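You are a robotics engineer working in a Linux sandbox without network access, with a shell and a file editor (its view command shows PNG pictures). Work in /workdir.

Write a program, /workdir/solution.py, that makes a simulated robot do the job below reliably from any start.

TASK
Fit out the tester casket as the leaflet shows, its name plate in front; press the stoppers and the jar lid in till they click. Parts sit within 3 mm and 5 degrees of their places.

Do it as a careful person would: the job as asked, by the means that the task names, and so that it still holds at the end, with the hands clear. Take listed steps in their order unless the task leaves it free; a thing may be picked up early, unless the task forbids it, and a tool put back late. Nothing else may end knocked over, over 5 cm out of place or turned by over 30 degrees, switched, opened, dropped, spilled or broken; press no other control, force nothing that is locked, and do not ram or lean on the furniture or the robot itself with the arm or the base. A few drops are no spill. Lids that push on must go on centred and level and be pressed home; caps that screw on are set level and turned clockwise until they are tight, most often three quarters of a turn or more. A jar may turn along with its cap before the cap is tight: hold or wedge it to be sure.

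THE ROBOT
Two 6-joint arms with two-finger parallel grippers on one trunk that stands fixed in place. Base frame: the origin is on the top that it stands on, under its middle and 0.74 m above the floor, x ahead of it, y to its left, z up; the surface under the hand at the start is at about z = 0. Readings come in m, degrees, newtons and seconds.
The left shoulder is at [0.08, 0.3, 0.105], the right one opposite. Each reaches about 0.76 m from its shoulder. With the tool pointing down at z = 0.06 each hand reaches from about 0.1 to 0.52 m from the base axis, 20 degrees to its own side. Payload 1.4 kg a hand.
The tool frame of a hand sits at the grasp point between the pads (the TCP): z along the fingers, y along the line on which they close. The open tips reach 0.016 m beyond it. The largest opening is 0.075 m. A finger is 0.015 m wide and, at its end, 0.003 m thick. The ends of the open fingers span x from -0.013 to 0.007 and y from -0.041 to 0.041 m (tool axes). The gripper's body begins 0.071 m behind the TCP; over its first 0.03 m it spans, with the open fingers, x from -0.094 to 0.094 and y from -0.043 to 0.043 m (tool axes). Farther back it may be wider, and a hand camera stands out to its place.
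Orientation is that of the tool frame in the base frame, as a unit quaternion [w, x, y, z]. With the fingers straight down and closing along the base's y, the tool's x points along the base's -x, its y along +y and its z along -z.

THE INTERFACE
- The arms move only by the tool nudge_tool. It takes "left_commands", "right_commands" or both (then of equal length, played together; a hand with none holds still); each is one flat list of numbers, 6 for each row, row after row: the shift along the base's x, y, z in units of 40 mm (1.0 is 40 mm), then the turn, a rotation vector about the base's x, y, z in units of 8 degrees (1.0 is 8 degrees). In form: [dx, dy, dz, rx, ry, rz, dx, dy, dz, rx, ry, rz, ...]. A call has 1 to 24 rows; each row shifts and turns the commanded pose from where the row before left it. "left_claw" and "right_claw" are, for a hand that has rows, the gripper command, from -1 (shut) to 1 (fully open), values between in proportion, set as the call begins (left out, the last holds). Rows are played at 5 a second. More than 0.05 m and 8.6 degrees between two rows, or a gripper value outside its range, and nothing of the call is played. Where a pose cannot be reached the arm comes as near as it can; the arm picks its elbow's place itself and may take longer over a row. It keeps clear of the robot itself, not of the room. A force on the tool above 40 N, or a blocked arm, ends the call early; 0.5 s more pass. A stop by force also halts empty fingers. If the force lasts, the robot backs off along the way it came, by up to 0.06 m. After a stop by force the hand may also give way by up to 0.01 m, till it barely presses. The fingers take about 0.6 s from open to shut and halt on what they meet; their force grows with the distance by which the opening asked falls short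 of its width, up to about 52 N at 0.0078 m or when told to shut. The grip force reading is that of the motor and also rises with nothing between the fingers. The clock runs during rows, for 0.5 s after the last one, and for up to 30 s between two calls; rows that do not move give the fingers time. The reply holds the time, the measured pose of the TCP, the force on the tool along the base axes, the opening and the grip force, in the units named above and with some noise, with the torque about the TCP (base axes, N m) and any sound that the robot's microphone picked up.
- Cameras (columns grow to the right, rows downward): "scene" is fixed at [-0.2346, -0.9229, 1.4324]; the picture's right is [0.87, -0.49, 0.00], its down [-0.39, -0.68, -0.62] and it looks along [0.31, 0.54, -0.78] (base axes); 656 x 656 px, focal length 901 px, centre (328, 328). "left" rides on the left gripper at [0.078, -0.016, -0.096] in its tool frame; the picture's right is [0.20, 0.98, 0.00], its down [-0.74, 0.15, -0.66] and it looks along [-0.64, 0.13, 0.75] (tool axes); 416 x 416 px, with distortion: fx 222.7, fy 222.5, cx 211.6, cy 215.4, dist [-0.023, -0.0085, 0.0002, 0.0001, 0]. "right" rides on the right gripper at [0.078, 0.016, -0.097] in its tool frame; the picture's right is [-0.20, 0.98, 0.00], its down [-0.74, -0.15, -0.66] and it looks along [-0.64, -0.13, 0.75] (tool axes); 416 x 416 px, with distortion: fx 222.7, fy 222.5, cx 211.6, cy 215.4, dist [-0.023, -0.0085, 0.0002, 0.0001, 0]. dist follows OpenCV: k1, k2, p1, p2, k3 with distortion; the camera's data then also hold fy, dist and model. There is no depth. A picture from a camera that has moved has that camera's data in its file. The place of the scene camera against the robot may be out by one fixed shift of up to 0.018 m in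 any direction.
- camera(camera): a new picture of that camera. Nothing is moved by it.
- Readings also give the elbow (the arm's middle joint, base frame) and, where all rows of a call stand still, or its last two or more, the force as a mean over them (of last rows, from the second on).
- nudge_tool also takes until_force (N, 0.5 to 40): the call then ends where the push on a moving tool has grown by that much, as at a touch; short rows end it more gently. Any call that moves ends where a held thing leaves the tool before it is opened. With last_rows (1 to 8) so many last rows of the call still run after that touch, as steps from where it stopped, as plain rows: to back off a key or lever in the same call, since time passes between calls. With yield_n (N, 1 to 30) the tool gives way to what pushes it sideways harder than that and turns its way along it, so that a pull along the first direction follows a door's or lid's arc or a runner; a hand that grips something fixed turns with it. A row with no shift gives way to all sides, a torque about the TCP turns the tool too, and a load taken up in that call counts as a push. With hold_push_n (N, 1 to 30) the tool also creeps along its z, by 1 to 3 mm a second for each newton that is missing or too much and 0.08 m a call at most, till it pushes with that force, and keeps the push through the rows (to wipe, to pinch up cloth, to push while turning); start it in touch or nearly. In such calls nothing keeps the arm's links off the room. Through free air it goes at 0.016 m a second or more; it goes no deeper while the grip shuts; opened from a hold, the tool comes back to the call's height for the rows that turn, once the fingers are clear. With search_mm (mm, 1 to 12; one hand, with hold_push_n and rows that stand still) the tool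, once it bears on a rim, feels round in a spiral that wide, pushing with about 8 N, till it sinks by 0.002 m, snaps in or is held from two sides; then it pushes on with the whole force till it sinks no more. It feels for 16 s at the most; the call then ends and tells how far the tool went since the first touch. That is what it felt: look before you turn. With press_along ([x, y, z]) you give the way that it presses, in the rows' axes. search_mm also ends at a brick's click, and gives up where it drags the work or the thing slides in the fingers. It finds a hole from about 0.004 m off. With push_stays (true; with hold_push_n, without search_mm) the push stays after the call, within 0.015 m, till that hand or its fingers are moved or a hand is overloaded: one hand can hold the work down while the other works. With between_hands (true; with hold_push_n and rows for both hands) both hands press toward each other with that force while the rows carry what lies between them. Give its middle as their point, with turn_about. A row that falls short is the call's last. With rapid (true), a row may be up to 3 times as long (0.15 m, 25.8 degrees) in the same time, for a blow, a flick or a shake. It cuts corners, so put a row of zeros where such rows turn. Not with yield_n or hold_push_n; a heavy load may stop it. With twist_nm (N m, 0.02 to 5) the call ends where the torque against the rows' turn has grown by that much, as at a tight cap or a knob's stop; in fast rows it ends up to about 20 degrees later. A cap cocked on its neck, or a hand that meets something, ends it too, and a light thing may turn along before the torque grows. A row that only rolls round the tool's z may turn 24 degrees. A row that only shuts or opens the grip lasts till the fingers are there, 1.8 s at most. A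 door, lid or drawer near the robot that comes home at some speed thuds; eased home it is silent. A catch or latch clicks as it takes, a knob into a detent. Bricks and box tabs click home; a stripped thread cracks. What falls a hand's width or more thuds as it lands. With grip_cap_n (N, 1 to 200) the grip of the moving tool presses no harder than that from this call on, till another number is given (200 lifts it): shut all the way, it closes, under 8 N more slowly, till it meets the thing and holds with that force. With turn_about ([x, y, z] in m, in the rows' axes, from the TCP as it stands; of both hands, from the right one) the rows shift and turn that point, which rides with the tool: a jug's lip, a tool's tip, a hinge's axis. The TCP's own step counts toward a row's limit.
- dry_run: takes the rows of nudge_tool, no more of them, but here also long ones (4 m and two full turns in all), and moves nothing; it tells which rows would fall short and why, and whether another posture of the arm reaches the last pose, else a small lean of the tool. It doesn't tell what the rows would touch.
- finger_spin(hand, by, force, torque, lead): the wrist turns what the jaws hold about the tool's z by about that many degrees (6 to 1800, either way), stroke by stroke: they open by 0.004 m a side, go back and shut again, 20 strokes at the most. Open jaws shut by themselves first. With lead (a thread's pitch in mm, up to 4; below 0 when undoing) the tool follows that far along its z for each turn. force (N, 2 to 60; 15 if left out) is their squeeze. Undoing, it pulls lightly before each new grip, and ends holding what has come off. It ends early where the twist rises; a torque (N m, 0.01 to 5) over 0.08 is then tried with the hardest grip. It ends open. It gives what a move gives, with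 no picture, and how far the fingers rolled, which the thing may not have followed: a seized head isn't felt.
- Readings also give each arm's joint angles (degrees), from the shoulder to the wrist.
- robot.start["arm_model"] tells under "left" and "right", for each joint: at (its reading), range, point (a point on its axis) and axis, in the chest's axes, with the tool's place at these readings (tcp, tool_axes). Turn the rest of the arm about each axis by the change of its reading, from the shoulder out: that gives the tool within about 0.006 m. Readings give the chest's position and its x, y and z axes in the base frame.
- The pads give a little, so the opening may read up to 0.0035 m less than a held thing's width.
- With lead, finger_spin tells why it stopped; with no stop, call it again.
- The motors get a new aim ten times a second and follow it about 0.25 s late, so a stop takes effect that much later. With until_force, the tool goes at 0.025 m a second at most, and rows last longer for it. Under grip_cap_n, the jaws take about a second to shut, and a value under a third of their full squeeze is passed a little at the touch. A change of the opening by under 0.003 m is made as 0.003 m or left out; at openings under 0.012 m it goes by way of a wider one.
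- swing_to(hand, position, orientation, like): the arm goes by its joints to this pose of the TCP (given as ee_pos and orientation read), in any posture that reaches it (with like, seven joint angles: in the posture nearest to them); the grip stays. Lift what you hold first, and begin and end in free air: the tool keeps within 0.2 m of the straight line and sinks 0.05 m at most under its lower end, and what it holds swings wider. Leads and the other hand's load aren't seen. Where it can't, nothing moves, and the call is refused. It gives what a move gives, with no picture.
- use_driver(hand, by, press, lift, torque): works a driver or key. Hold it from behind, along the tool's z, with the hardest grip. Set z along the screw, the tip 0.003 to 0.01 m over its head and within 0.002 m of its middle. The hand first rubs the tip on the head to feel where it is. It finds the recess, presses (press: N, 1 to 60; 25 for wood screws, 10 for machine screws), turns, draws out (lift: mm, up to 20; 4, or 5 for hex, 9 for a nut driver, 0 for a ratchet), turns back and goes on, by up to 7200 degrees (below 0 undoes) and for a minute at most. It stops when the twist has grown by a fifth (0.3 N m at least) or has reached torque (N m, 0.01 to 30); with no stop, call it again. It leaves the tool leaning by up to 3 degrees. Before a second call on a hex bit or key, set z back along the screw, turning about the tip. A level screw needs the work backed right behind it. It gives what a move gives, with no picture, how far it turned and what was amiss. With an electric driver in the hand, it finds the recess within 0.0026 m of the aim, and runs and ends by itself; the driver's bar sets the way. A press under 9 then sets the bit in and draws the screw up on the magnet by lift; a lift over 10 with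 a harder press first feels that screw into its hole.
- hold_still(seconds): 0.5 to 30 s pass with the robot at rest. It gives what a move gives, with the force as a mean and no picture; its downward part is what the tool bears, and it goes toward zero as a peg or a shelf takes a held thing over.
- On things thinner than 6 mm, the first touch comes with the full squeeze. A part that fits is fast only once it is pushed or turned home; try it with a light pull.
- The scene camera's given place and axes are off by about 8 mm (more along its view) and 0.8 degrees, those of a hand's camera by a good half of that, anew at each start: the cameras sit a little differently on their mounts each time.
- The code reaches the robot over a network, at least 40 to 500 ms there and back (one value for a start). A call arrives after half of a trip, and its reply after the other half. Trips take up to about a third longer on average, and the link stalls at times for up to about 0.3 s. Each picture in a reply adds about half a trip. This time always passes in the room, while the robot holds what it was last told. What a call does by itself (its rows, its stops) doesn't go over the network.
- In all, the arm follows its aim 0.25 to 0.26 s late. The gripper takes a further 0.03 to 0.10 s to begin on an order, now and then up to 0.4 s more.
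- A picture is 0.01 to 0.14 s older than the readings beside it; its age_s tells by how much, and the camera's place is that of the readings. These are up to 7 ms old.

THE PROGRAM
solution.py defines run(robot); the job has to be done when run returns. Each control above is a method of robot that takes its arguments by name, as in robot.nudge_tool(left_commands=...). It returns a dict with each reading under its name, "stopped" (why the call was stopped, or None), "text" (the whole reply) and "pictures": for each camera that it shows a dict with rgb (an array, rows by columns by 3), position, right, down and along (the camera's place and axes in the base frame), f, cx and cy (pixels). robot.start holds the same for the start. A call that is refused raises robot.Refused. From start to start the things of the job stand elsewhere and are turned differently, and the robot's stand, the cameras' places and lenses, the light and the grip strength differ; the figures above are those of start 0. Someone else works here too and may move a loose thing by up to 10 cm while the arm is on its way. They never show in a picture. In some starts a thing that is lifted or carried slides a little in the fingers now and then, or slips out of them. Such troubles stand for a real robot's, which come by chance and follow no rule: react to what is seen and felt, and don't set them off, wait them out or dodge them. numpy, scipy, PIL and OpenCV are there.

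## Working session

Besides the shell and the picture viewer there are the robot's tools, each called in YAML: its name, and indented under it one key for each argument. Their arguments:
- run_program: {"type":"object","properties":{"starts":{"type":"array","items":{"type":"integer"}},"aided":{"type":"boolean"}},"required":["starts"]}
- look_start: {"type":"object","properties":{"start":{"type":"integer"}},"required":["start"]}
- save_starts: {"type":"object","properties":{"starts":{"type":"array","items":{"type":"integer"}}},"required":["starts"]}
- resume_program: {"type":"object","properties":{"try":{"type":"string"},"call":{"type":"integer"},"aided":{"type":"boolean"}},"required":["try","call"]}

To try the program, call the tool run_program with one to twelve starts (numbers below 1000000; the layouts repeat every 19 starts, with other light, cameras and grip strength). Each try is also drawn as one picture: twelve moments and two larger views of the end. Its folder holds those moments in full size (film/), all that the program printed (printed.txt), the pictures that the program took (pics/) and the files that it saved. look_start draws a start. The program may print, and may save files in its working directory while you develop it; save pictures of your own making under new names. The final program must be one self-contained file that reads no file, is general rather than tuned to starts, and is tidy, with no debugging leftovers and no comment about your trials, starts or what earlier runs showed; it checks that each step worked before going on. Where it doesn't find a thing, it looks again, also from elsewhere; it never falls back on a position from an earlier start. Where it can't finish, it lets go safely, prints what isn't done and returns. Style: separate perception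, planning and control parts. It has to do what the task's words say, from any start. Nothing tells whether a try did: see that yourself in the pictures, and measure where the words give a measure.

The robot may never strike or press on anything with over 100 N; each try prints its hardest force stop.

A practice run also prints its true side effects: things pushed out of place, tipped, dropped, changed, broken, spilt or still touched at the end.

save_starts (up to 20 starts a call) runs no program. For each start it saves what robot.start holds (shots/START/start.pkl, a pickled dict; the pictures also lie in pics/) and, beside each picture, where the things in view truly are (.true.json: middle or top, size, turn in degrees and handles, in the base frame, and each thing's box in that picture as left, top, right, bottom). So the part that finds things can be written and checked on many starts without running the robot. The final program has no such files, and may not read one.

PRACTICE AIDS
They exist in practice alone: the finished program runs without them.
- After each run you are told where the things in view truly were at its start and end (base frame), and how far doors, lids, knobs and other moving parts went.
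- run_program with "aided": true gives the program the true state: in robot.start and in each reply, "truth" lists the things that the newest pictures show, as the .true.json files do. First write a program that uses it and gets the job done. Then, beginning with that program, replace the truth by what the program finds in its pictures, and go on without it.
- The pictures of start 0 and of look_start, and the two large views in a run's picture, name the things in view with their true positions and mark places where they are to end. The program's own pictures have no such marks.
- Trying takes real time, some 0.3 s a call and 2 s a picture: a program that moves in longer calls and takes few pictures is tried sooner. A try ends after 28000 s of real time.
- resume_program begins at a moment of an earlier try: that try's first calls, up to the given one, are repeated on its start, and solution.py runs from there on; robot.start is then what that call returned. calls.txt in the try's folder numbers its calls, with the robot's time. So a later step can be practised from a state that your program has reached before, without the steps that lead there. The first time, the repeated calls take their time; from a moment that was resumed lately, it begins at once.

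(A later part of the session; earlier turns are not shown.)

```bash
cd /workdir; cat src/f_find.py src/f_lost.py
```

```text
# ======================================================================================
# Perception: finding the things
# ======================================================================================

GRID = 3 * MM
TABLE_GRID = np.stack(np.meshgrid(np.arange(-0.07, 0.72, GRID), np.arange(-0.63, 0.63, GRID), indexing="ij"), -1)


def over_table(points):
    """Whether things with these middles would be on the table, clear of its edges and of the wall."""
    return (np.abs(points[..., 0] - 0.32) < 0.375) & (np.abs(points[..., 1]) < 0.605)


@dataclass
class Sign:
    """How a thing shows from above: flat patches of paint (None is the colour in its name)."""

    stance: np.ndarray
    patches: list
    yaws: np.ndarray = (0,)  # the turns of the patches to try
    twist: float = 1.0  # how far its true turn may be from theirs


# The sign of each thing as it usually rests, and then as it lies if it has toppled.
SIGNS = {
    CASKET: [Sign(UPRIGHT, [("rosewood", block(93, 51, 30, 30))], np.arange(0, 180, 5), 4)],
    LEAFLET: [Sign(UPRIGHT, [("white", block(25, 212, 5, 5, x=25))], np.arange(-20, 21, 2), 2)],
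    DIVIDER_RACK: [Sign(UPRIGHT, [("wood", block(104, 60, 18, 18))], np.arange(0, 180, 4), 3)],
    STOPPER_RACK: [Sign(UPRIGHT, [("wood", block(126, 19, 18, 18))], np.arange(0, 180, 3), 2)],
    DECANTER: [Sign(UPRIGHT, [(None, drum(17, 30, 30))], twist=8),
               Sign(LYING_DECANTER, [(None, block(22, 17, 30, 30, x=2.5)), (None, block(8, 8, 24, 24, x=-30))],
                    np.arange(0, 360, 10), 8)],
    JAR: [Sign(UPRIGHT, [("dark", drum(14, 54, 54))])],
    FUNNEL: [Sign(UPRIGHT, [("copper", drum(15, 6, 6))])],
    LID: [Sign(UPRIGHT, [("white", drum(16, 10, 10))])],
    STOPPER: [Sign(LYING_STOPPER, [("gold", block(10, 7, 10, 10, x=-3, rounding=5)),
                                   ("white", block(4, 4, 10, 10, x=12))], np.arange(0, 360, 15), 10)],
}


def table_colour(views):
    points = np.c_[TABLE_GRID[40:190:3, 15:-15:3].reshape(-1, 2), np.zeros(50 * 130)]
    colours = np.vstack([view.lookup(view.smooth, view.project(points[unhidden(view, points, ())])) for view in views])
    greys = colours.mean(1, keepdims=True) + 1
    return np.median(colours / greys, 0) * np.median(greys)


def paint_share(views, points, paint, others):
    """The share of the paint where the views show the points, and in how many views that is."""
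    seen = [view.lookup(painted(view, paint), view.project(points[unhidden(view, points, others)])) for view in views]
    count = sum(map(len, seen))
    return sum(map(np.sum, seen)) / max(count, 1), count / len(points)


def paint_map(views, paint, level, others):
    """For each cell of the table's grid at a level, the share of the views in which it has the paint."""
    points = np.c_[TABLE_GRID.reshape(-1, 2), np.full(TABLE_GRID.size // 2, level)]
    total, weights = np.zeros(len(points)), np.full(len(points), 1e-3)
    for view in views:
        free = view.clear.copy()
        for other in others:
            free &= ~view.outline(apply(other.pose, other.shape.corners), 1)
        cells = np.flatnonzero(unit(points - view.eye) @ view.pose[:3, 2] > 0.6)
        pixels = view.project(points[cells])
        weight = view.lookup(free, pixels) * unit(view.eye - points[cells])[:, 2] ** 3
        total[cells] += weight * view.lookup(painted(view, paint), pixels)
        weights[cells] += weight
    return (total / (weights + 0.03)).reshape(TABLE_GRID.shape[:2]).astype(np.float32)


def likely_spots(views, thing, sign, others, count):
    """The spots where the sign's patches fit best, with none of their paint round them."""
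    scores = np.zeros((len(sign.yaws),) + TABLE_GRID.shape[:2], np.float32)
    for paint, patch in sign.patches:
        shares = paint_map(views, paint or thing.name.split()[0], patch[2], others)
        reach = int((np.linalg.norm(np.abs(patch[:2]) + patch[3:5]) + 0.016) / GRID)
        cells = np.stack(np.mgrid[-reach:reach + 1, -reach:reach + 1, :1], -1)[:, :, 0] * GRID + patch[2] * UP
        for score, yaw in zip(scores, sign.yaws):
            away = Shape([patch]).distance(apply(turn("z", -yaw), cells))
            inside, around = away < 1e-6, (away > 5 * MM) & (away < 14 * MM)
            score += cv2.filter2D(shares, -1, inside / inside.sum() - around / around.sum()) / len(sign.patches)
    best = scores.max(0) * over_table(TABLE_GRID)
    peaks = np.argwhere((best == ndimage.maximum_filter(best, 9)) & (best > 0.1))
    peaks = sorted(map(tuple, peaks), key=lambda peak: -best[peak])[:count]
    return [(best[peak], on_table(*TABLE_GRID[peak], sign.yaws[scores[:, peak[0], peak[1]].argmax()])) for peak in peaks]


def best_views(views, thing, others, count):
    """The views that show most of the thing, from near and from above."""

    def worth(view):
        shown = unhidden(view, apply(thing.pose, thing.shape.skin), in_front(view, thing, others)).mean()
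        return shown**2 * np.sqrt(abs(unit(view.eye - thing.middle)[2])) / np.linalg.norm(view.eye - thing.middle)

    ranked = sorted(((worth(view), index) for index, view in enumerate(views)), reverse=True)
    return [views[index] for value, index in ranked[:count] if value > max(0.3 * ranked[0][0], 0.1)]


def confirm(views, thing, others, twist):
    """Fit the thing in each of the views that show most of it, and keep the fit that they all bear out best; gives how well."""
    views, start, best = best_views(views, thing, others, 3), replace(thing), 0.0
    for view in views:
        fit = measure(view, start, others, 6, twist)
        if fit.merit > 0.45:
            guess = replace(thing, pose=flattened(fit.pose @ invert(thing.stance)) @ thing.stance)
            merits = [fit.merit] + [measure(other, guess, others, 2, min(twist, 4)).merit for other in views if other is not view]
            if (max(merits) + np.mean(merits)) / 2 > best:
                thing.pose, best = guess.pose, (max(merits) + np.mean(merits)) / 2
        if best > 0.8:
            break
    return best


def overlaps(thing, others, fringe=0.1):
    """Whether more than a fringe of the thing lies inside the others; a rack's slots do not count."""
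    points = apply(thing.pose, 0.8 * thing.shape.skin + 0.2 * thing.shape.middle)
    points = points[points[:, 2] > 21 * MM] if thing.stance is IN_STOPPER_RACK or thing.stance is IN_DIVIDER_RACK else points
    return np.any([other.shape.distance(apply(invert(other.pose), points)) < -0.5 * MM for other in others], 0).mean() > fringe


def guesses(views, thing, others, count, hints, toppled):
    """Poses worth a closer look: score by colour, pose, stance, and doubt about the turn."""
    for sign in SIGNS.get(thing.shape, ())[:1 + toppled]:
        for score, spot in likely_spots(views, thing, sign, others, count):
            yield score, spot @ sign.stance, sign.stance, sign.twist
    for spot, stance, paint in hints:
        share, _ = paint_share(views, apply(spot @ stance, thing.shape.middle[None] + 7 * MM * UP), paint, others)
        yield max(share, 0.3), spot @ stance, stance, 2.0


def find(views, missing, others, hints, toppled):
    """Look for things that are all alike, and give the best places found to as many of them as there are."""
    found = []
    for score, pose, stance, twist in guesses(views, missing[0], others, 2 * len(missing) + 2, hints, toppled):
        guess = Thing(missing[0].name, missing[0].shape, pose, stance)
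        support = confirm(views, guess, others, twist) if score > 0.25 else 0.0
        note("find", guess.name, guess.spot[:2, 3], heading(guess.spot[:3, 0]), score, support) if score > 0.29 else 0  # DEV
        if support > 0.55 and score + 1.5 * support > 1.42 and over_table(guess.middle):
            found.append((score + 1.5 * support, guess))
    missing, others = list(missing), list(others)
    for _, guess in sorted(found, key=lambda entry: -entry[0]):
        if missing and not overlaps(guess, others):
            thing = missing.pop(0)
            thing.pose, thing.stance, thing.fallen = guess.pose, guess.stance, False
        others.append(guess)


def free_fit(view, model, expected, covariance):
    """Search by the covariance, then let go of it, so that the fit says what the picture alone says."""
    start = locate(view, model, expected, covariance, samples=4800, keep=8).pose
    return refine(view, model, start, spread(8, 8, 8, 4, 4, 4))


def spot_casket(view, others):
    """The casket's pose from one view whose own pose may be some degrees out, or None."""
    for score, spot in likely_spots([view], Thing("", CASKET), SIGNS[CASKET][0], others, 3):
        fit = free_fit(view, model_of(view, Thing("", CASKET, spot), others), spot, spread(8, 8, 7, 2.2, 2.2, 5))
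        note("spot", spot[:2, 3], score, fit.support, fit.count)  # DEV
        if fit.support > 0.7 and fit.count > 120 and abs(fit.pose[2, 3]) < 0.03:
            return fit.pose
    return None


def plate_evidence(views, casket, others):
    """Above 0 if the name plate is on the casket's -y side, as its frame has it; below 0 if on the other."""
    evidence = 0.0
    for side in (1, -1):
        points = apply(casket.pose, [(x * MM, -side * 51.5 * MM, z * MM) for x in range(-36, 37, 4) for z in (12, 20, 28)])
        facing = [view for view in views if unit(view.eye - points.mean(0)) @ casket.pose[:3, 1] * side < -0.25]
        share, count = paint_share(facing, points, "gold", [other for other in others if other is not casket])
        note("plate", side, share, count)  # DEV
        evidence += side * (min(share, 0.4) - 0.2) / 0.2 * min(count, 1.0)
    return evidence


class Bench:
    """All that is known of the things on the table."""

    RACK_SLOTS = {LONG_DIVIDER: [at(0, 48, 0)], SHORT_DIVIDER: [at(-52, 0, 0), at(52, 0, 0), at(0, -48, 0)]}
    RACK_HOLES = [at(x, 0, 0) for x in range(-105, 106, 42)]

    def __init__(self):
        self.casket, self.leaflet = Thing("casket", CASKET), Thing("leaflet", LEAFLET)
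        self.divider_rack, self.stopper_rack = Thing("divider rack", DIVIDER_RACK), Thing("stopper rack", STOPPER_RACK)
        self.fixtures = [self.leaflet, self.divider_rack, self.stopper_rack]
        self.parts = ([Thing("long divider", LONG_DIVIDER)] + [Thing("short divider", SHORT_DIVIDER) for _ in range(3)]
                      + [Thing(f"{colour} decanter", DECANTER) for colour in COLOURS]
                      + [Thing("jar", JAR), Thing("funnel", FUNNEL), Thing("lid", LID)]
                      + [Thing("stopper", STOPPER) for _ in range(6)])
        self.stands = [Thing("pole", POLE, np.eye(4))] + [Thing("arm's foot", ARM_FOOT, on_table(*base[:2]))
                                                          for base in ARM_BASES.values()]

    @property
    def things(self):
        return [self.casket] + self.fixtures + self.parts

    @property
    def known(self):
        return [thing for thing in self.things if thing.pose is not None]

    def besides(self, thing):
        return [other for other in self.known if other is not thing]

    @property
    def missing(self):
        return [thing for thing in self.things if thing.pose is None]

    def loose(self, name=None):
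        return [part for part in self.parts if part.place is None and name in (None, part.name)]

    def fitted(self, name):
        return next((part for part in self.parts if part.place is not None and part.name == name), None)

    def move_casket(self, pose):
        """Put the casket and all that is in it at the pose; None if it is lost."""
        self.casket.pose = pose
        for part in self.parts:
            if part.place is not None:
                part.pose = None if pose is None else pose @ part.place

    def find(self, views, toppled=False):
        """Look in the views for the things that are missing."""
        for _, alike in itertools.groupby(self.missing, lambda thing: thing.name):
            alike = list(alike)
            find(views, alike, self.known + self.stands, self._hints(alike[0].shape), toppled)
            if alike[0] is self.divider_rack and self.divider_rack.pose is not None:
                self._turn_rack(views)

    def _hints(self, shape):
        if shape is STOPPER and self.stopper_rack.pose is not None:
            return [(self.stopper_rack.pose @ hole, IN_STOPPER_RACK, "gold") for hole in self.RACK_HOLES]
        if shape in self.RACK_SLOTS and self.divider_rack.pose is not None:
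            return [(self.divider_rack.pose @ slot, IN_DIVIDER_RACK, "pale") for slot in self.RACK_SLOTS[shape]]
        return ()

    def _turn_rack(self, views):
        """The rack alone looks the same both ways round; the long divider tells which way it stands, and just where."""
        slot = self.RACK_SLOTS[LONG_DIVIDER][0] @ IN_DIVIDER_RACK
        dividers = [Thing("", LONG_DIVIDER, self.divider_rack.pose @ turn("z", yaw) @ slot, IN_DIVIDER_RACK) for yaw in (0, 180)]
        divider = max(dividers, key=lambda divider: confirm(views, divider, self.known, 1.5))
        self.divider_rack.pose = divider.pose @ invert(slot)
# ======================================================================================
# Perception: finding a part that has fallen, and may lie anyhow on anything
# ======================================================================================


def depth_map(view, others):
    """For each pixel, how far its ray runs free of the table and the others; 0 where the picture is not clear."""
    rays = unit(view.rays(np.mgrid[1:416:3, 1:416:3].T.reshape(-1, 2)))
    depth = view.eye[2] / np.maximum(-rays[:, 2], 1e-3)
    for other in others:
        way, local = other.middle - view.eye, invert(other.pose)
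        near = np.flatnonzero(np.linalg.norm(np.cross(rays, way), axis=1) < other.shape.radius)
        enter, leave = passages(other.shape.blocks, apply(local, view.eye), rays[near] @ local[:3, :3].T, -1.5 * MM)
        depth[near] = np.minimum(depth[near], np.where((enter < leave) & (enter > 0), enter, np.inf).min(1))
    return np.kron(depth.reshape(139, 139), np.ones((3, 3)))[:416, :416] * view.clear


class Room:
    """A box of cells: how much of each paint the views show there, and how far each is from all that is known."""

    def __init__(self, views, depths, paints, middle, half, pitch):
        self.low, self.pitch = np.maximum(middle - half, [-1, -1, -2 * pitch]), pitch
        axes = [np.arange(low, high, pitch) for low, high in zip(self.low, middle + half)]
        self.cells = np.stack(np.meshgrid(*axes, indexing="ij"), -1)
        totals, count = dict.fromkeys(paints, 0.0), 0.7
        for view, depth in zip(views, depths):
            pixels = view.project(self.cells)
            seen = view.lookup(depth, pixels) > np.linalg.norm(self.cells - view.eye, axis=-1)
            totals = {paint: total + seen * view.lookup(painted(view, paint), pixels) for paint, total in totals.items()}
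            count = count + seen
        self.shares = {paint: (total + 0.1) / count for paint, total in totals.items()}

    def gaps(self, others):
        cells = self.cells.reshape(-1, 3)
        gaps = cells[:, 2].copy()
        for other in others:
            near = np.flatnonzero(np.linalg.norm(cells - other.middle, axis=1) < other.shape.radius + 0.02)
            gaps[near] = np.minimum(gaps[near], other.shape.distance(apply(invert(other.pose), cells[near])))
        return gaps.reshape(self.cells.shape[:3])

    def read(self, values, points):
        index = np.clip(np.rint((points - self.low) / self.pitch).astype(int), 0, np.array(values.shape) - 1)
        return values[index[..., 0], index[..., 1], index[..., 2]]


def hull_of(shape):
    """Points on which a shape may rest."""
    return np.vstack([rings(*shape.profile / MM), shape.lines[::12, :3]])


def attitudes(room, thing, others, middle, count):
    """Poses near the middle that put the thing's marks on their paint, with none round it, and let it rest on something."""
    shape, random, gaps = thing.shape, np.random.default_rng(0), room.gaps(others)
    marks, hull = marks_of(thing), hull_of(shape)
    halo = shape.middle + random.uniform(-1, 1, (3000, 3)) * (shape.radius + 6 * MM)
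    halo = halo[np.abs(shape.distance(halo) - 5.5 * MM) < 1.5 * MM][:50]

    def scores(poses):
        inside = sum(room.read(room.shares[paint], apply(poses, points)).sum(-1) for paint, points in marks)
        around = room.read(room.shares[marks[0][0]], apply(poses, halo)).mean(-1)
        loose = np.maximum(np.abs(room.read(gaps, apply(poses, hull)).min(-1)) - 2 * MM, 0)
        return inside / sum(len(points) for _, points in marks) - 0.6 * around - 30 * loose

    poses = from_twist(np.c_[random.normal(middle, 0.3 * shape.radius, (12000, 3)), Rotation.random(12000, random).as_rotvec()])
    poses = poses[np.argsort(-scores(poses @ shift(-shape.middle)))[:60]]
    for scatter in (1.0, 0.7, 0.5, 0.3, 0.2):
        steps = scatter * random.normal(size=(len(poses) * 60, 6)) * np.repeat([3 * MM, 12 * DEG], 3)
        steps[::60] = 0
        trials = poses[:, None] @ from_twist(steps).reshape(len(poses), 60, 4, 4)
        poses = trials[np.arange(len(poses)), scores(trials @ shift(-shape.middle)).argmax(1)]
    poses, chosen = poses @ shift(-shape.middle), []
    for pose in poses[np.argsort(-scores(poses))]:
        if len(chosen) < count and all(pose[:3, 2] @ other[:3, 2] < 0.95 for other in chosen):
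            chosen.append(pose)
    return chosen


def fit_in_all(views, thing, others):
    """Lay the thing on the edges of several views at once, in any attitude; gives how well they bear it out."""
    views, centre = best_views(views, thing, others, 5), shift(thing.shape.middle)
    if len(views) < 2:
        return 0.0
    view_error = carried(spread(0.7, 0.7, 0.7, 1, 1, 1), centre)
    for size in (2.5, 1.5, 0.8):
        doubt = carried(spread(*[size] * 3, *[2.5 * size] * 3), centre)
        fits = [locate(view, model_of(view, thing, others), thing.pose, doubt, tint_of(view, thing, others), 600, 2)
                for view in views]
        weights = [np.linalg.solve(np.eye(6) + fit.information @ view_error, fit.information) * fit.merit**4 for fit in fits]
        pulls = [weight @ to_twist(invert(thing.pose) @ fit.pose) for weight, fit in zip(weights, fits)]
        thing.pose = thing.pose @ from_twist(np.linalg.solve(sum(weights) + 0.1 * np.linalg.inv(doubt), sum(pulls)))
    lowest = apply(thing.pose, hull_of(thing.shape))[:, 2].min()
    level = next((level for level in (0, FLOOR, RIM) if abs(thing.pose[2, 3] - level) < 5 * MM), None)
    standing = level is not None and tilt_of(thing.pose) < 8
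    if standing:
        thing.pose = upwards(level) @ flattened(thing.pose)
    elif lowest < 3 * MM:
        thing.pose = upwards(-lowest) @ thing.pose
    if overlaps(thing, others, 0.2):
        return 0.0
    merits = sorted(fit.merit * (0.5 + 0.5 * fit.tint) * np.exp(-fit.surprise**2 / 30) for fit in fits)
    return np.mean(merits[len(fits) // 3:]) + 0.05 * standing


def fallen_guesses(views, thing, others, middle, reach):
    """Where and how the thing may lie within reach of the middle, the likeliest first."""
    depths, paints = [depth_map(view, others) for view in views], [paint for paint, _ in marks_of(thing)]
    room = Room(views, depths, paints[:1], np.r_[middle, 0.05], np.array([reach, reach, 0.05]), 5 * MM)
    density = ndimage.gaussian_filter(room.shares[paints[0]] ** 2 * (room.gaps(others) > 3 * MM) * over_table(room.cells), 1.3)
    peaks = np.argwhere((density == ndimage.maximum_filter(density, 7)) & (density > 0.05))
    found = []
    for peak in sorted(map(tuple, peaks), key=lambda peak: -density[peak])[:5]:
        near = Room(views, depths, paints, room.cells[peak], thing.shape.radius + 0.02, 2 * MM)
        tried = [Thing(thing.name, thing.shape, pose) for pose in attitudes(near, thing, others, room.cells[peak], 4)]
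        found.append(max([(fit_in_all(views, guess, others), guess) for guess in tried], key=lambda entry: entry[0]))
        note("fallen", thing.name, density[peak], found[-1][1].middle, found[-1][1].pose[:3, 2], found[-1][0])  # DEV
    return sorted(found, key=lambda entry: -entry[0])
```

```bash
cd /workdir; cat src/q_job.py
```

```text
# ======================================================================================
# Control: the job
# ======================================================================================


@dataclass(eq=False)
class Step:
    """One step of the leaflet: which part goes where, against the casket or against the part that it closes."""

    part: str
    place: np.ndarray
    host: str = None
    mouth: float = RIM - FLOOR  # how far above its place the part meets the opening
    beside: float = 0.0  # how far beside a host's opening the part bears on its rim

    def __str__(self):
        return self.part + (f" of the {self.host}" if self.host else "")


def cell(column, row):
    return upwards(FLOOR) @ at(42 * column - 63, 42 * row - 21, 0)


CELLS = {"funnel": cell(3, 0), "jar": cell(3, 1),
         "blue decanter": cell(2, 1), "green decanter": cell(1, 1), "red decanter": cell(0, 1),
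         "white decanter": cell(2, 0), "yellow decanter": cell(1, 0), "purple decanter": cell(0, 0)}
STEPS = ([Step("long divider", upwards(FLOOR))]
         + [Step("short divider", upwards(FLOOR) @ at(x, 0, 0) @ turn("z", 90)) for x in (0, -42, 42)]
         + [Step(name, place) for name, place in CELLS.items()]
         + [Step("stopper", at(0, 0, 51.5), f"{colour} decanter", 11.5 * MM, 7.5 * MM)
            for colour in ("white", "yellow", "purple", "blue", "green", "red")]
         + [Step("lid", at(0, 0, 49), "jar", 6.5 * MM, 5 * MM)])


class Job:
    """Goes through the leaflet, and picks up again after a mishap."""

    HEADROOM = 20 * MM

    def __init__(self, robot):
        self.rig = Rig(robot)
        self.bench, self.planner = self.rig.bench, self.rig.planner
        self.lookout = Lookout(self.rig)
        self.hands = Hands(self.rig, self.lookout)
        self.put_in, self.clicked = {}, set()

    def _next_move(self, things, goal, rise, eager):
        """A carry for the first of the things that has one. If none has, they may not be where they are believed to be."""
        for thing in things:
            with contextlib.suppress(Stuck):
                return self.planner.plan(thing, goal, rise, eager)
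        for thing in things:
            self.lookout.find_again(thing)
        raise Stuck(f"no way to carry the {things[0].name}" if things else "a part was not found")

    def _take_for(self, things, goal, rise=RISE):
        """Get one of the things in hand in a grasp that suits the goal, by way of the table if need be."""
        stops = 0
        for _ in range(10):
            self.lookout.search(things if all(thing.pose is None for thing in things) else [])
            move = self._next_move([thing for thing in things if thing.pose is not None], goal, rise, eager=stops > 0)
            note("plan", move.thing.name, move.side, move.cost, move.stance is None, "tilt", move.grasp.tilt, move.grasp.cost, move.thing.pose[:2, 3], move.end[:2, 3])  # DEV
            if self.hands.take(move):
                self.hands.lift()
                if move.stance is None or goal is None:
                    return move
                self.hands.set_down(move)
                things, stops = [move.thing] + [thing for thing in things if thing is not move.thing], stops + 1
        raise Trouble(f"the {things[0].name} was not picked up")

    def place_casket(self):
        """Stand the casket between the arms with its name plate to the robot."""
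        note("STEP", "casket", self)  # DEV
        casket = self.bench.casket
        spot, in_the_way = self.planner.casket_spot()
        for thing in in_the_way:
            self.hands.set_down(self._take_for([thing], None))
        self.hands.set_down(self._take_for([casket], spot))
        self.lookout.face_plate([view for _ in self.lookout.both_sides() for view in self.lookout.calibrate(4)])
        miss = to_twist(invert(spot) @ casket.pose)
        note("casket", miss / np.repeat([MM, DEG], 3))  # DEV
        if np.linalg.norm(miss[:2]) > 0.03 or abs(miss[5]) > 4 * DEG:
            raise Trouble("the casket did not come to stand right")
        self.planner.reserved.clear()

    def _goal(self, step):
        host = self.bench.fitted(step.host) if step.host else self.bench.casket
        if host is None:
            raise Trouble(f"the {step.host} is not in")
        return host.pose @ step.place

    def _look_over(self, step, height, twin):
        """Carry the held part over its place, drawn back so as not to hide a host, and measure casket, host and grip."""
        rig, hold, host = self.rig, self.rig.hold, self.bench.fitted(step.host)
        for _ in range(3):
            over = upwards(height) @ self._goal(step) @ twin @ hold.grip
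            tools = [over @ at(0, 0, -back) for back in (45, 25) if host]
            tool = next((tool for tool in tools if rig.can_pass([tool], rig.arm.opening, hold.thing)), over)
            self.hands.carry(tool @ invert(hold.grip))
            view = rig.look()
            self.lookout.measure_grip(view)
            if not self.lookout.measure(view, self.bench.casket, 3, 1.5):
                self.lookout.find_again(self.bench.casket)
            elif host and not self.lookout.measure(view, host, 1.0, 1) and self.lookout.unseen([host]):
                raise Stuck(f"the {host.name} is not in its cell")
            else:
                pose = self._goal(step) @ twin
                if hold.bumped and not rig.can_pass([pose @ hold.grip], rig.arm.opening, hold.thing):
                    raise Stuck(f"the {hold.thing.name} sits askew in the hand")
                if host:
                    self.hands.carry(upwards(height) @ pose)
                return pose
        raise Trouble("the casket was not seen")

    def _bring_in(self, step, height, twin):
        """Work the held part into its opening, with a new look after each miss; gives how far it stands proud."""
        for left in reversed(range(4)):
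            try:
                pose = self._look_over(step, height, twin)
                if step.host:
                    with self._listening(step):
                        return max(step.mouth - self.hands.plug(pose, step.mouth, step.beside), 0.0)
                self.hands.seat(pose) if step.part in CELLS else Slotting(self.rig, pose).run()
                return 0.0
            except Trouble as trouble:
                note("TROUBLE", trouble)  # DEV
                holding = self.hands.still_holding()
                if not holding and np.linalg.norm((self.rig.held_pose - self._goal(step))[:2, 3]) < 10 * MM:
                    return step.mouth - 2.5 * MM if step.host else 0.0
                if isinstance(trouble, Stuck) or not (holding and left):
                    raise
                self.hands.back_off()

    @contextlib.contextmanager
    def _listening(self, step):
        """Take note if the step's part clicks home meanwhile."""
        arm, before = self.rig.arm, len(self.rig.arm.sounds)
        try:
            yield
        finally:
            if arm.clicked(before):
                self.clicked.add(step)

    def _leave_in(self, step, proud):
        """Let go of the held part, which may stand proud of its place, and see that it is there."""
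        part = self.rig.hold.thing
        self.hands.let_go()
        part.pose, part.fallen = upwards(proud) @ self._goal(step), False
        part.stance = upwards(step.place[2, 3] + (FLOOR + proud if step.host else 0))
        part.place, self.put_in[step] = invert(self.bench.casket.pose) @ part.pose, part
        if self.lookout.unseen([part]):
            self.lookout.find_again(part)
            raise Trouble(f"the {step} is not where it was put")
        note("in", str(step), to_twist(invert(self._goal(step)) @ part.pose)[:3] / MM)  # DEV

    def _press_home(self, step):
        part = self.put_in[step]
        move = self.planner.regrip(part)
        note("regrip", move.side, move.cost, move.grasp.tilt)  # DEV
        if self.hands.take(move):
            with self._listening(step):
                self.hands.press(upwards(self._goal(step)[2, 3] - part.pose[2, 3]) @ part.pose @ move.twins[0])
        if step not in self.clicked:
            raise Trouble(f"the {step} did not click home")
        self._leave_in(step, 0.0)

    def fit(self, step):
        note("STEP", step, self)  # DEV
        if step not in self.put_in:
            height = step.mouth + self.HEADROOM
            move = self._take_for(self.bench.loose(step.part), self._goal(step), height)
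            self._leave_in(step, self._bring_in(step, height, move.twins[1]))
        if step.host and step not in self.clicked:
            self._press_home(step)

    def open_steps(self):
        """The steps that are not done, or have come undone."""
        self.put_in = {step: part for step, part in self.put_in.items() if part.place is not None}
        self.clicked &= set(self.put_in)
        return [step for step in STEPS if step not in (self.clicked if step.host else self.put_in)]

    def inspect(self):
        """Check the parts that stand out of the casket uncovered, and find those that have gone from there."""
        covered = {step.host for step in self.put_in}
        parts = [part for step, part in self.put_in.items()
                 if part.place is not None and (step.host or step.part in CELLS) and part.name not in covered]
        if parts:
            self.lookout.look_at(self.bench.casket.pose[:2, 3], Lookout.NEAR)
            for part in self.lookout.unseen(parts):
                self.lookout.find_again(part)

    def fit_out(self):
        """Take the open steps in their order, and look at the result."""
        while self.open_steps():
            self.fit(self.open_steps()[0])
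        note("STEP", "last look", self)  # DEV
        self.inspect()
        if self.open_steps():
            raise Trouble(f"the {self.open_steps()[0]} has come out")

    def _empty_hand(self):
        """Get the hand empty and clear, and learn where what it held has got to."""
        hold = self.rig.hold
        if hold is None:
            self.hands.back_off()
        elif hold.thing.place is not None:
            self.hands.let_go()
        elif self.hands.still_holding():
            self.hands.back_off()
            self.hands.set_down(self.planner.put_away(hold.move))
        else:
            hold.thing.pose = self.rig.held_pose
            self.hands.let_go()
            self.lookout.find_again(hold.thing)

    def _persist(self, action, attempts):
        for attempt in range(attempts):
            try:
                if attempt:
                    self._empty_hand()
                    self.inspect()
                return action()
            except Trouble as trouble:
                note("TROUBLE", trouble)  # DEV
                if attempt == attempts - 1:
                    raise

    def carry_on(self):
        stages = [("finding the parts", self.lookout.get_bearings, 3), ("name plate to the front", self.place_casket, 5),
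                  ("the last look", self.fit_out, 12)]
        try:
            while stages:
                self._persist(*stages[0][1:])
                del stages[0]
        except Trouble as trouble:
            undone = [name for name, *_ in stages[:-1]] + ([str(step) for step in self.open_steps()] or [stages[-1][0]])
            print(f"Stopped: {trouble}. Not done: {', '.join(undone)}.")
        for action in (self._empty_hand, self._empty_hand, self.hands.let_go):
            with contextlib.suppress(Trouble):
                if self.rig.hold:
                    action()
        with contextlib.suppress(Trouble):
            self.rig.park()


def run(robot):
    Job(robot).carry_on()
```

```bash
cd /workdir; cat src/p_hand.py
```

```text
# ======================================================================================
# Control: handling the parts
# ======================================================================================


class Hands:
    """Picks things up, carries them and puts them in. Poses of a held thing are those of its move's twin."""

    SUNK = 2.4 * MM  # a plug that is so deep is in its opening

    def __init__(self, rig, lookout):
        self.rig, self.lookout, self.bench = rig, lookout, rig.bench

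    def _bring(self, pose, stride=0.004):
        self.rig.arm.glide(pose @ self.rig.hold.grip, stride)

    def _offset(self, pose):
        """Where the held thing's foot is against a pose."""
        return apply(invert(pose), self.rig.held_pose[:3, 3])

    def still_holding(self):
        width = self.rig.hold.move.grasp.width
        return max(width - 5 * MM, 0.2 * width) < self.rig.arm.opening < width + 4 * MM

    def _sighted(self, view, move, slack, twist):
        """Measure the move's thing in the view; whether it is there and the grasp still fits."""
        thing = move.thing
        if view and not self.lookout.measure(view, thing, slack, twist):
            if thing.place is None or self.lookout.unseen([thing]):
                self.lookout.find_again(thing)
            return False
        tool = thing.pose @ move.twins[0] @ move.grasp.tool
        return self.rig.can_pass([upwards(RISE) @ tool, tool], move.opening, thing)

    def take(self, move):
        """Close the fingers on the move's thing. False if it was not as planned for, and has been measured anew."""
        rig, thing, grip = self.rig, move.thing, move.twins[0] @ move.grasp.tool
        rig.use(move.side)
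        arm, loose = rig.arm, thing.place is None
        if loose and not self._sighted(self.lookout.look_at(thing.middle[:2], Lookout.NEAR), move, 5, 6):
            return False
        arm.grip(min(move.opening, arm.asked_opening))
        rig.hover(upwards(RISE) @ thing.pose @ grip)
        arm.grip(move.opening)
        if not self._sighted(rig.look(), move, 1.3, 1.5):
            return False
        arm.glide(upwards(0.6 * RISE) @ thing.pose @ grip)
        arm.glide(thing.pose @ grip, 0.005)
        arm.settle(thing.pose @ grip)
        miss = to_twist(invert(thing.pose @ grip) @ arm.tool)
        note("took", thing.name, miss / np.repeat([MM, DEG], 3))  # DEV
        if np.linalg.norm(miss[:3]) > 4.5 * MM:
            self.back_off()
            return False
        arm.grip(0)
        grip = move.grasp.closed @ from_twist(miss * [1, 0, 1, 0, 1, 0])
        rig.hold = Hold(move, grip, grip)
        note("width", arm.opening / MM)  # DEV
        if not self.still_holding():
            self.let_go()
        return rig.hold is not None

    def lift(self, height=RISE):
        arm, hold = self.rig.arm, self.rig.hold
        arm.force, arm.force_point = -HANDLING[hold.thing.shape].weight, apply(invert(hold.grip), hold.thing.shape.middle)
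        self._bring(upwards(height) @ self.rig.held_pose, 0.006)

    def back_off(self):
        """After a mishap, stop pushing and rise clear of what the hand was at."""
        self.rig.arm.relax()
        with contextlib.suppress(Trouble):
            if self.rig.hold:
                self.lift(np.clip(RIM + 20 * MM - self.rig.held_pose[2, 3], 15 * MM, 50 * MM))
            else:
                self.rig.arm.glide(upwards(RISE) @ self.rig.arm.tool)

    def carry(self, pose):
        self.rig.hover(pose @ self.rig.hold.grip)
        if not self.still_holding():
            raise Trouble(f"the {self.rig.hold.thing.name} slipped out")

    def let_go(self):
        arm, opening = self.rig.arm, self.rig.hold.move.opening
        arm.relax()
        self.rig.hold = None
        arm.grip(opening)
        arm.glide(upwards(RISE) @ arm.tool, 0.007)

    def set_down(self, move):
        """Put the held thing on the table at the move's end."""
        thing, pose = move.thing, move.end @ move.twins[1]
        self.carry(upwards(RISE) @ pose)
        self.lookout.measure_grip(self.rig.look())
        self._bring(upwards(6 * MM) @ pose, 0.007)
        self._bring(upwards(-3 * MM) @ pose, 0.002)
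        off = apply(self.rig.held_pose, thing.shape.middle) - apply(pose, thing.shape.middle)
        note("set down", thing.name, off / MM)  # DEV
        self.let_go()
        stance = UPRIGHT if move.stance is None else move.stance
        thing.stance, thing.fallen = settled(stance), False
        thing.pose = shift(off * [1, 1, 0]) @ move.end @ invert(stance) @ thing.stance

    def _probe(self, aim, mouth, depth):
        """From just over a mouth that lies so far above the aim, lower the held part by up to the depth; gives how deep it got."""
        grip = self.rig.hold.grip
        self.rig.arm.settle(upwards(mouth + 3 * MM) @ aim @ grip, invert(grip)[:3, 3], 0.6 * MM)
        self._bring(upwards(mouth - depth) @ aim, 0.002)
        return mouth - self._offset(aim)[2]

    def _rise_from_rim(self, aim, mouth, depth):
        """The part bears on a rim at what seems that depth, which tells how high it sits between the pads."""
        hold = self.rig.hold
        hold.grip, hold.closed_on = upwards(1 * MM - depth) @ hold.grip, upwards(1 * MM - depth) @ hold.closed_on
        self._bring(upwards(mouth + 5 * MM) @ aim)

    def seat(self, pose):
        """Stand the held part in its cell."""
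        misses = []
        while True:
            aim = pose @ shift(likeliest_opening(misses))
            depth, off = self._probe(aim, RIM - FLOOR, 6.5 * MM), self._offset(pose)[:2]
            note("entered", self._offset(pose) / MM, depth / MM)  # DEV
            if depth > 4 * MM and np.linalg.norm(off) < 3.5 * MM:
                break
            misses.append(off)
            self.rig.hold.bumped = True
            self._rise_from_rim(aim, RIM - FLOOR, min(depth, 1 * MM))
            if len(misses) == 3:
                raise Trouble(f"the {self.rig.hold.thing.name} did not go in")
        for beyond in (1.5, 4, 8):
            self._bring(upwards(-beyond * MM) @ aim)
            note("seated", self._offset(pose) / MM)  # DEV
            if np.linalg.norm(self._offset(pose)[:2]) > 4.5 * MM:
                break
            if self._offset(pose)[2] < max(beyond - 1, 1.5) * MM:
                return
        raise Trouble(f"the {self.rig.hold.thing.name} did not reach the floor")

    def _push(self, pose, force):
        """Lead the held part to the pose and bear straight down on it; a soft arm would push aslant if merely sent deeper."""
        arm, grip = self.rig.arm, self.rig.hold.grip
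        arm.force, arm.force_point = force, invert(grip)[:3, 3]
        arm.follow(np.array([pose @ grip] * 2))

    def _sound(self, aim, mouth, forces):
        """Set the held plug on the mouth and push with each of the forces in turn; gives how deep it has got."""
        self._probe(aim, mouth, 2.5 * MM)
        for force in forces:
            self._push(upwards(mouth - 3 * MM) @ aim, force)
            note("sound", force, self._offset(aim) / MM, (mouth - self._offset(aim)[2]) / MM, self.rig.arm.reading("ft_force"), self.rig.arm.sounds[-1])  # DEV
        depth = mouth - self._offset(aim)[2]
        self.rig.arm.relax()
        return depth

    def plug(self, pose, mouth, beside):
        """Feel how high the rim is, that far beside the opening, then push the held plug into it till it holds."""
        rig, reach = self.rig, self.rig.reach
        aims = pose @ turn("z", np.arange(0, 360, 45)) @ shift(beside, 0, 0) @ turn("z", -np.arange(0, 360, 45))
        tools = upwards(mouth) @ aims @ rig.hold.grip
        aim = aims[reach.risk(tools[:, None], rig.arm.opening, rig.obstacles(), least=-0.01).argmin()]
        self._rise_from_rim(aim, mouth, self._sound(aim, mouth, [2]) + 0.5 * MM)
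        misses = []
        while len(misses) < 7:
            aim = pose @ shift(likeliest_opening(misses))
            depth = self._sound(aim, mouth, [2, 5, 8, 2])
            note("entered", self._offset(pose) / MM, depth / MM)  # DEV
            if depth > self.SUNK:
                return depth
            misses.append(self._offset(pose)[:2])
            self._bring(upwards(mouth + 4 * MM) @ aim)
        raise Trouble(f"the {rig.hold.thing.name} did not go in")

    def press(self, pose):
        """Push the held part home, harder step by step, till it has clicked."""
        arm = self.rig.arm
        aim, heard = shift(self.rig.held_pose[:3, 3] * [1, 1, 0] - pose[:3, 3] * [1, 1, 0]) @ pose, len(arm.sounds)
        for force in range(3, 31, 3):
            clicked = arm.clicked(heard)
            self._push(aim, force)
            note("press", arm.force, self._offset(pose) / MM, arm.reading("ft_force"), arm.sounds[-1])  # DEV
            if clicked:
                break
        for _ in range(2):
            arm.relax()
        note("pressed", self._offset(pose) / MM)  # DEV


class Slotting:
    """Feels a divider into its grooves: the lower corner by the camera first, then the other, then down.

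    Its state is five numbers in mm: how far each lower corner is aside, how deep each is under the
    rim, and how far the first one is along, towards its groove's end.
    """

    ASIDE, DEEP, ALONG = 0, 2, 4
    CAUGHT = 3.0

    def __init__(self, rig, pose):
        self.rig, self.rim = rig, upwards(RIM - FLOOR) @ pose
        self.half, self.near = rig.hold.thing.shape.blocks[0, 3] / MM, np.sign(rig.hold.grip[0, 0])
        self.corner = apply(invert(rig.hold.grip), [self.near * self.half * MM, 0, 0])
        self.aim = self.felt

    @property
    def felt(self):
        ends = np.outer([1, -1], [self.near * self.half * MM, 0, 0])
        corners = apply(invert(self.rim) @ self.rig.held_pose, ends) / MM
        return np.r_[corners[:, 1], -corners[:, 2], self.near * corners[0, 0] - self.half]

    def _tool(self, state):
        aside, other_aside, deep, other_deep, along = state
        slant = self.near / (2 * self.half) / DEG
        return (self.rim @ at(self.near * (self.half + along), aside, -deep) @ turn("z", slant * (aside - other_aside))
                @ turn("y", slant * (deep - other_deep)) @ at(-self.near * self.half, 0, 0) @ self.rig.hold.grip)

    def _go(self, state, rows=4):
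        self.rig.arm.follow(np.array([self._tool(step) for step in np.linspace(self.aim, state, rows + 1)[1:]]))
        self.aim = np.array(state, float)
        note("slot", self.aim, self.felt)  # DEV

    def _slide(self, corner, along):
        """Draw a corner that bears on the rim across its groove, to and fro and ever wider, till it drops in."""
        for goal in (0.8, -0.8, 1.8, -1.8):
            way = np.sign(goal)
            for _ in range(8):
                felt = self.felt
                if not along[0] < felt[self.ALONG] < along[1] or felt[self.DEEP:self.DEEP + corner].min(initial=9) < self.CAUGHT:
                    raise Trouble("the divider strayed from its groove")
                if felt[self.DEEP + corner] > self.CAUGHT:
                    return
                if way * felt[self.ASIDE + corner] > abs(goal):
                    break
                self._go(self.aim + 2 * way * np.eye(5)[self.ASIDE + corner])
        raise Trouble("the divider did not find its groove")

    def _first_corner(self):
        self.aim = np.array([0, 0, -2, -14, -1.4])
        for _ in range(4):
            self.rig.arm.settle(self._tool(self.aim), self.corner, 0.7 * MM)
            self._go([0, 0, 5.5, -6.5, -1.4], 5)
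            if -2.7 < self.felt[self.ALONG] < 0.3:
                break
            self._go([0, 0, -2, -14, -1.4], 2)
        self._slide(0, (-3, 0.8))
        aside = self.felt[self.ASIDE]
        self._go([aside, aside, 6.5, -5.5, 3])

    def _second_corner(self):
        aside = self.felt[self.ASIDE]
        self._go([aside, aside, 8.5, 6, 3], 6)
        self._slide(1, (-1.6, 4))

    def _down(self):
        asides = self.felt[:2]
        self._go([*asides, 9, 9, 0.5])
        for aside, along in ((0, 0.5), (0, -3), (0, 4), (-3, 0), (3, 0), (-3, -6), (3, 7), (-3, 4), (3, -3), (0, 0.5)):
            depth = min(self.felt[2:4].mean() + 8, 33)
            self._go([*asides + aside, depth, depth, along])
            while depth < 33 and self.felt[2:4].mean() > depth - 5:
                depth = min(depth + 8, 33)
                self._go([*asides, depth, depth, 0])
            if self.felt[2:4].mean() > 28.5:
                return
        raise Trouble("the divider did not go down")

    def run(self):
        self._first_corner()
        self._second_corner()
        self._down()
```

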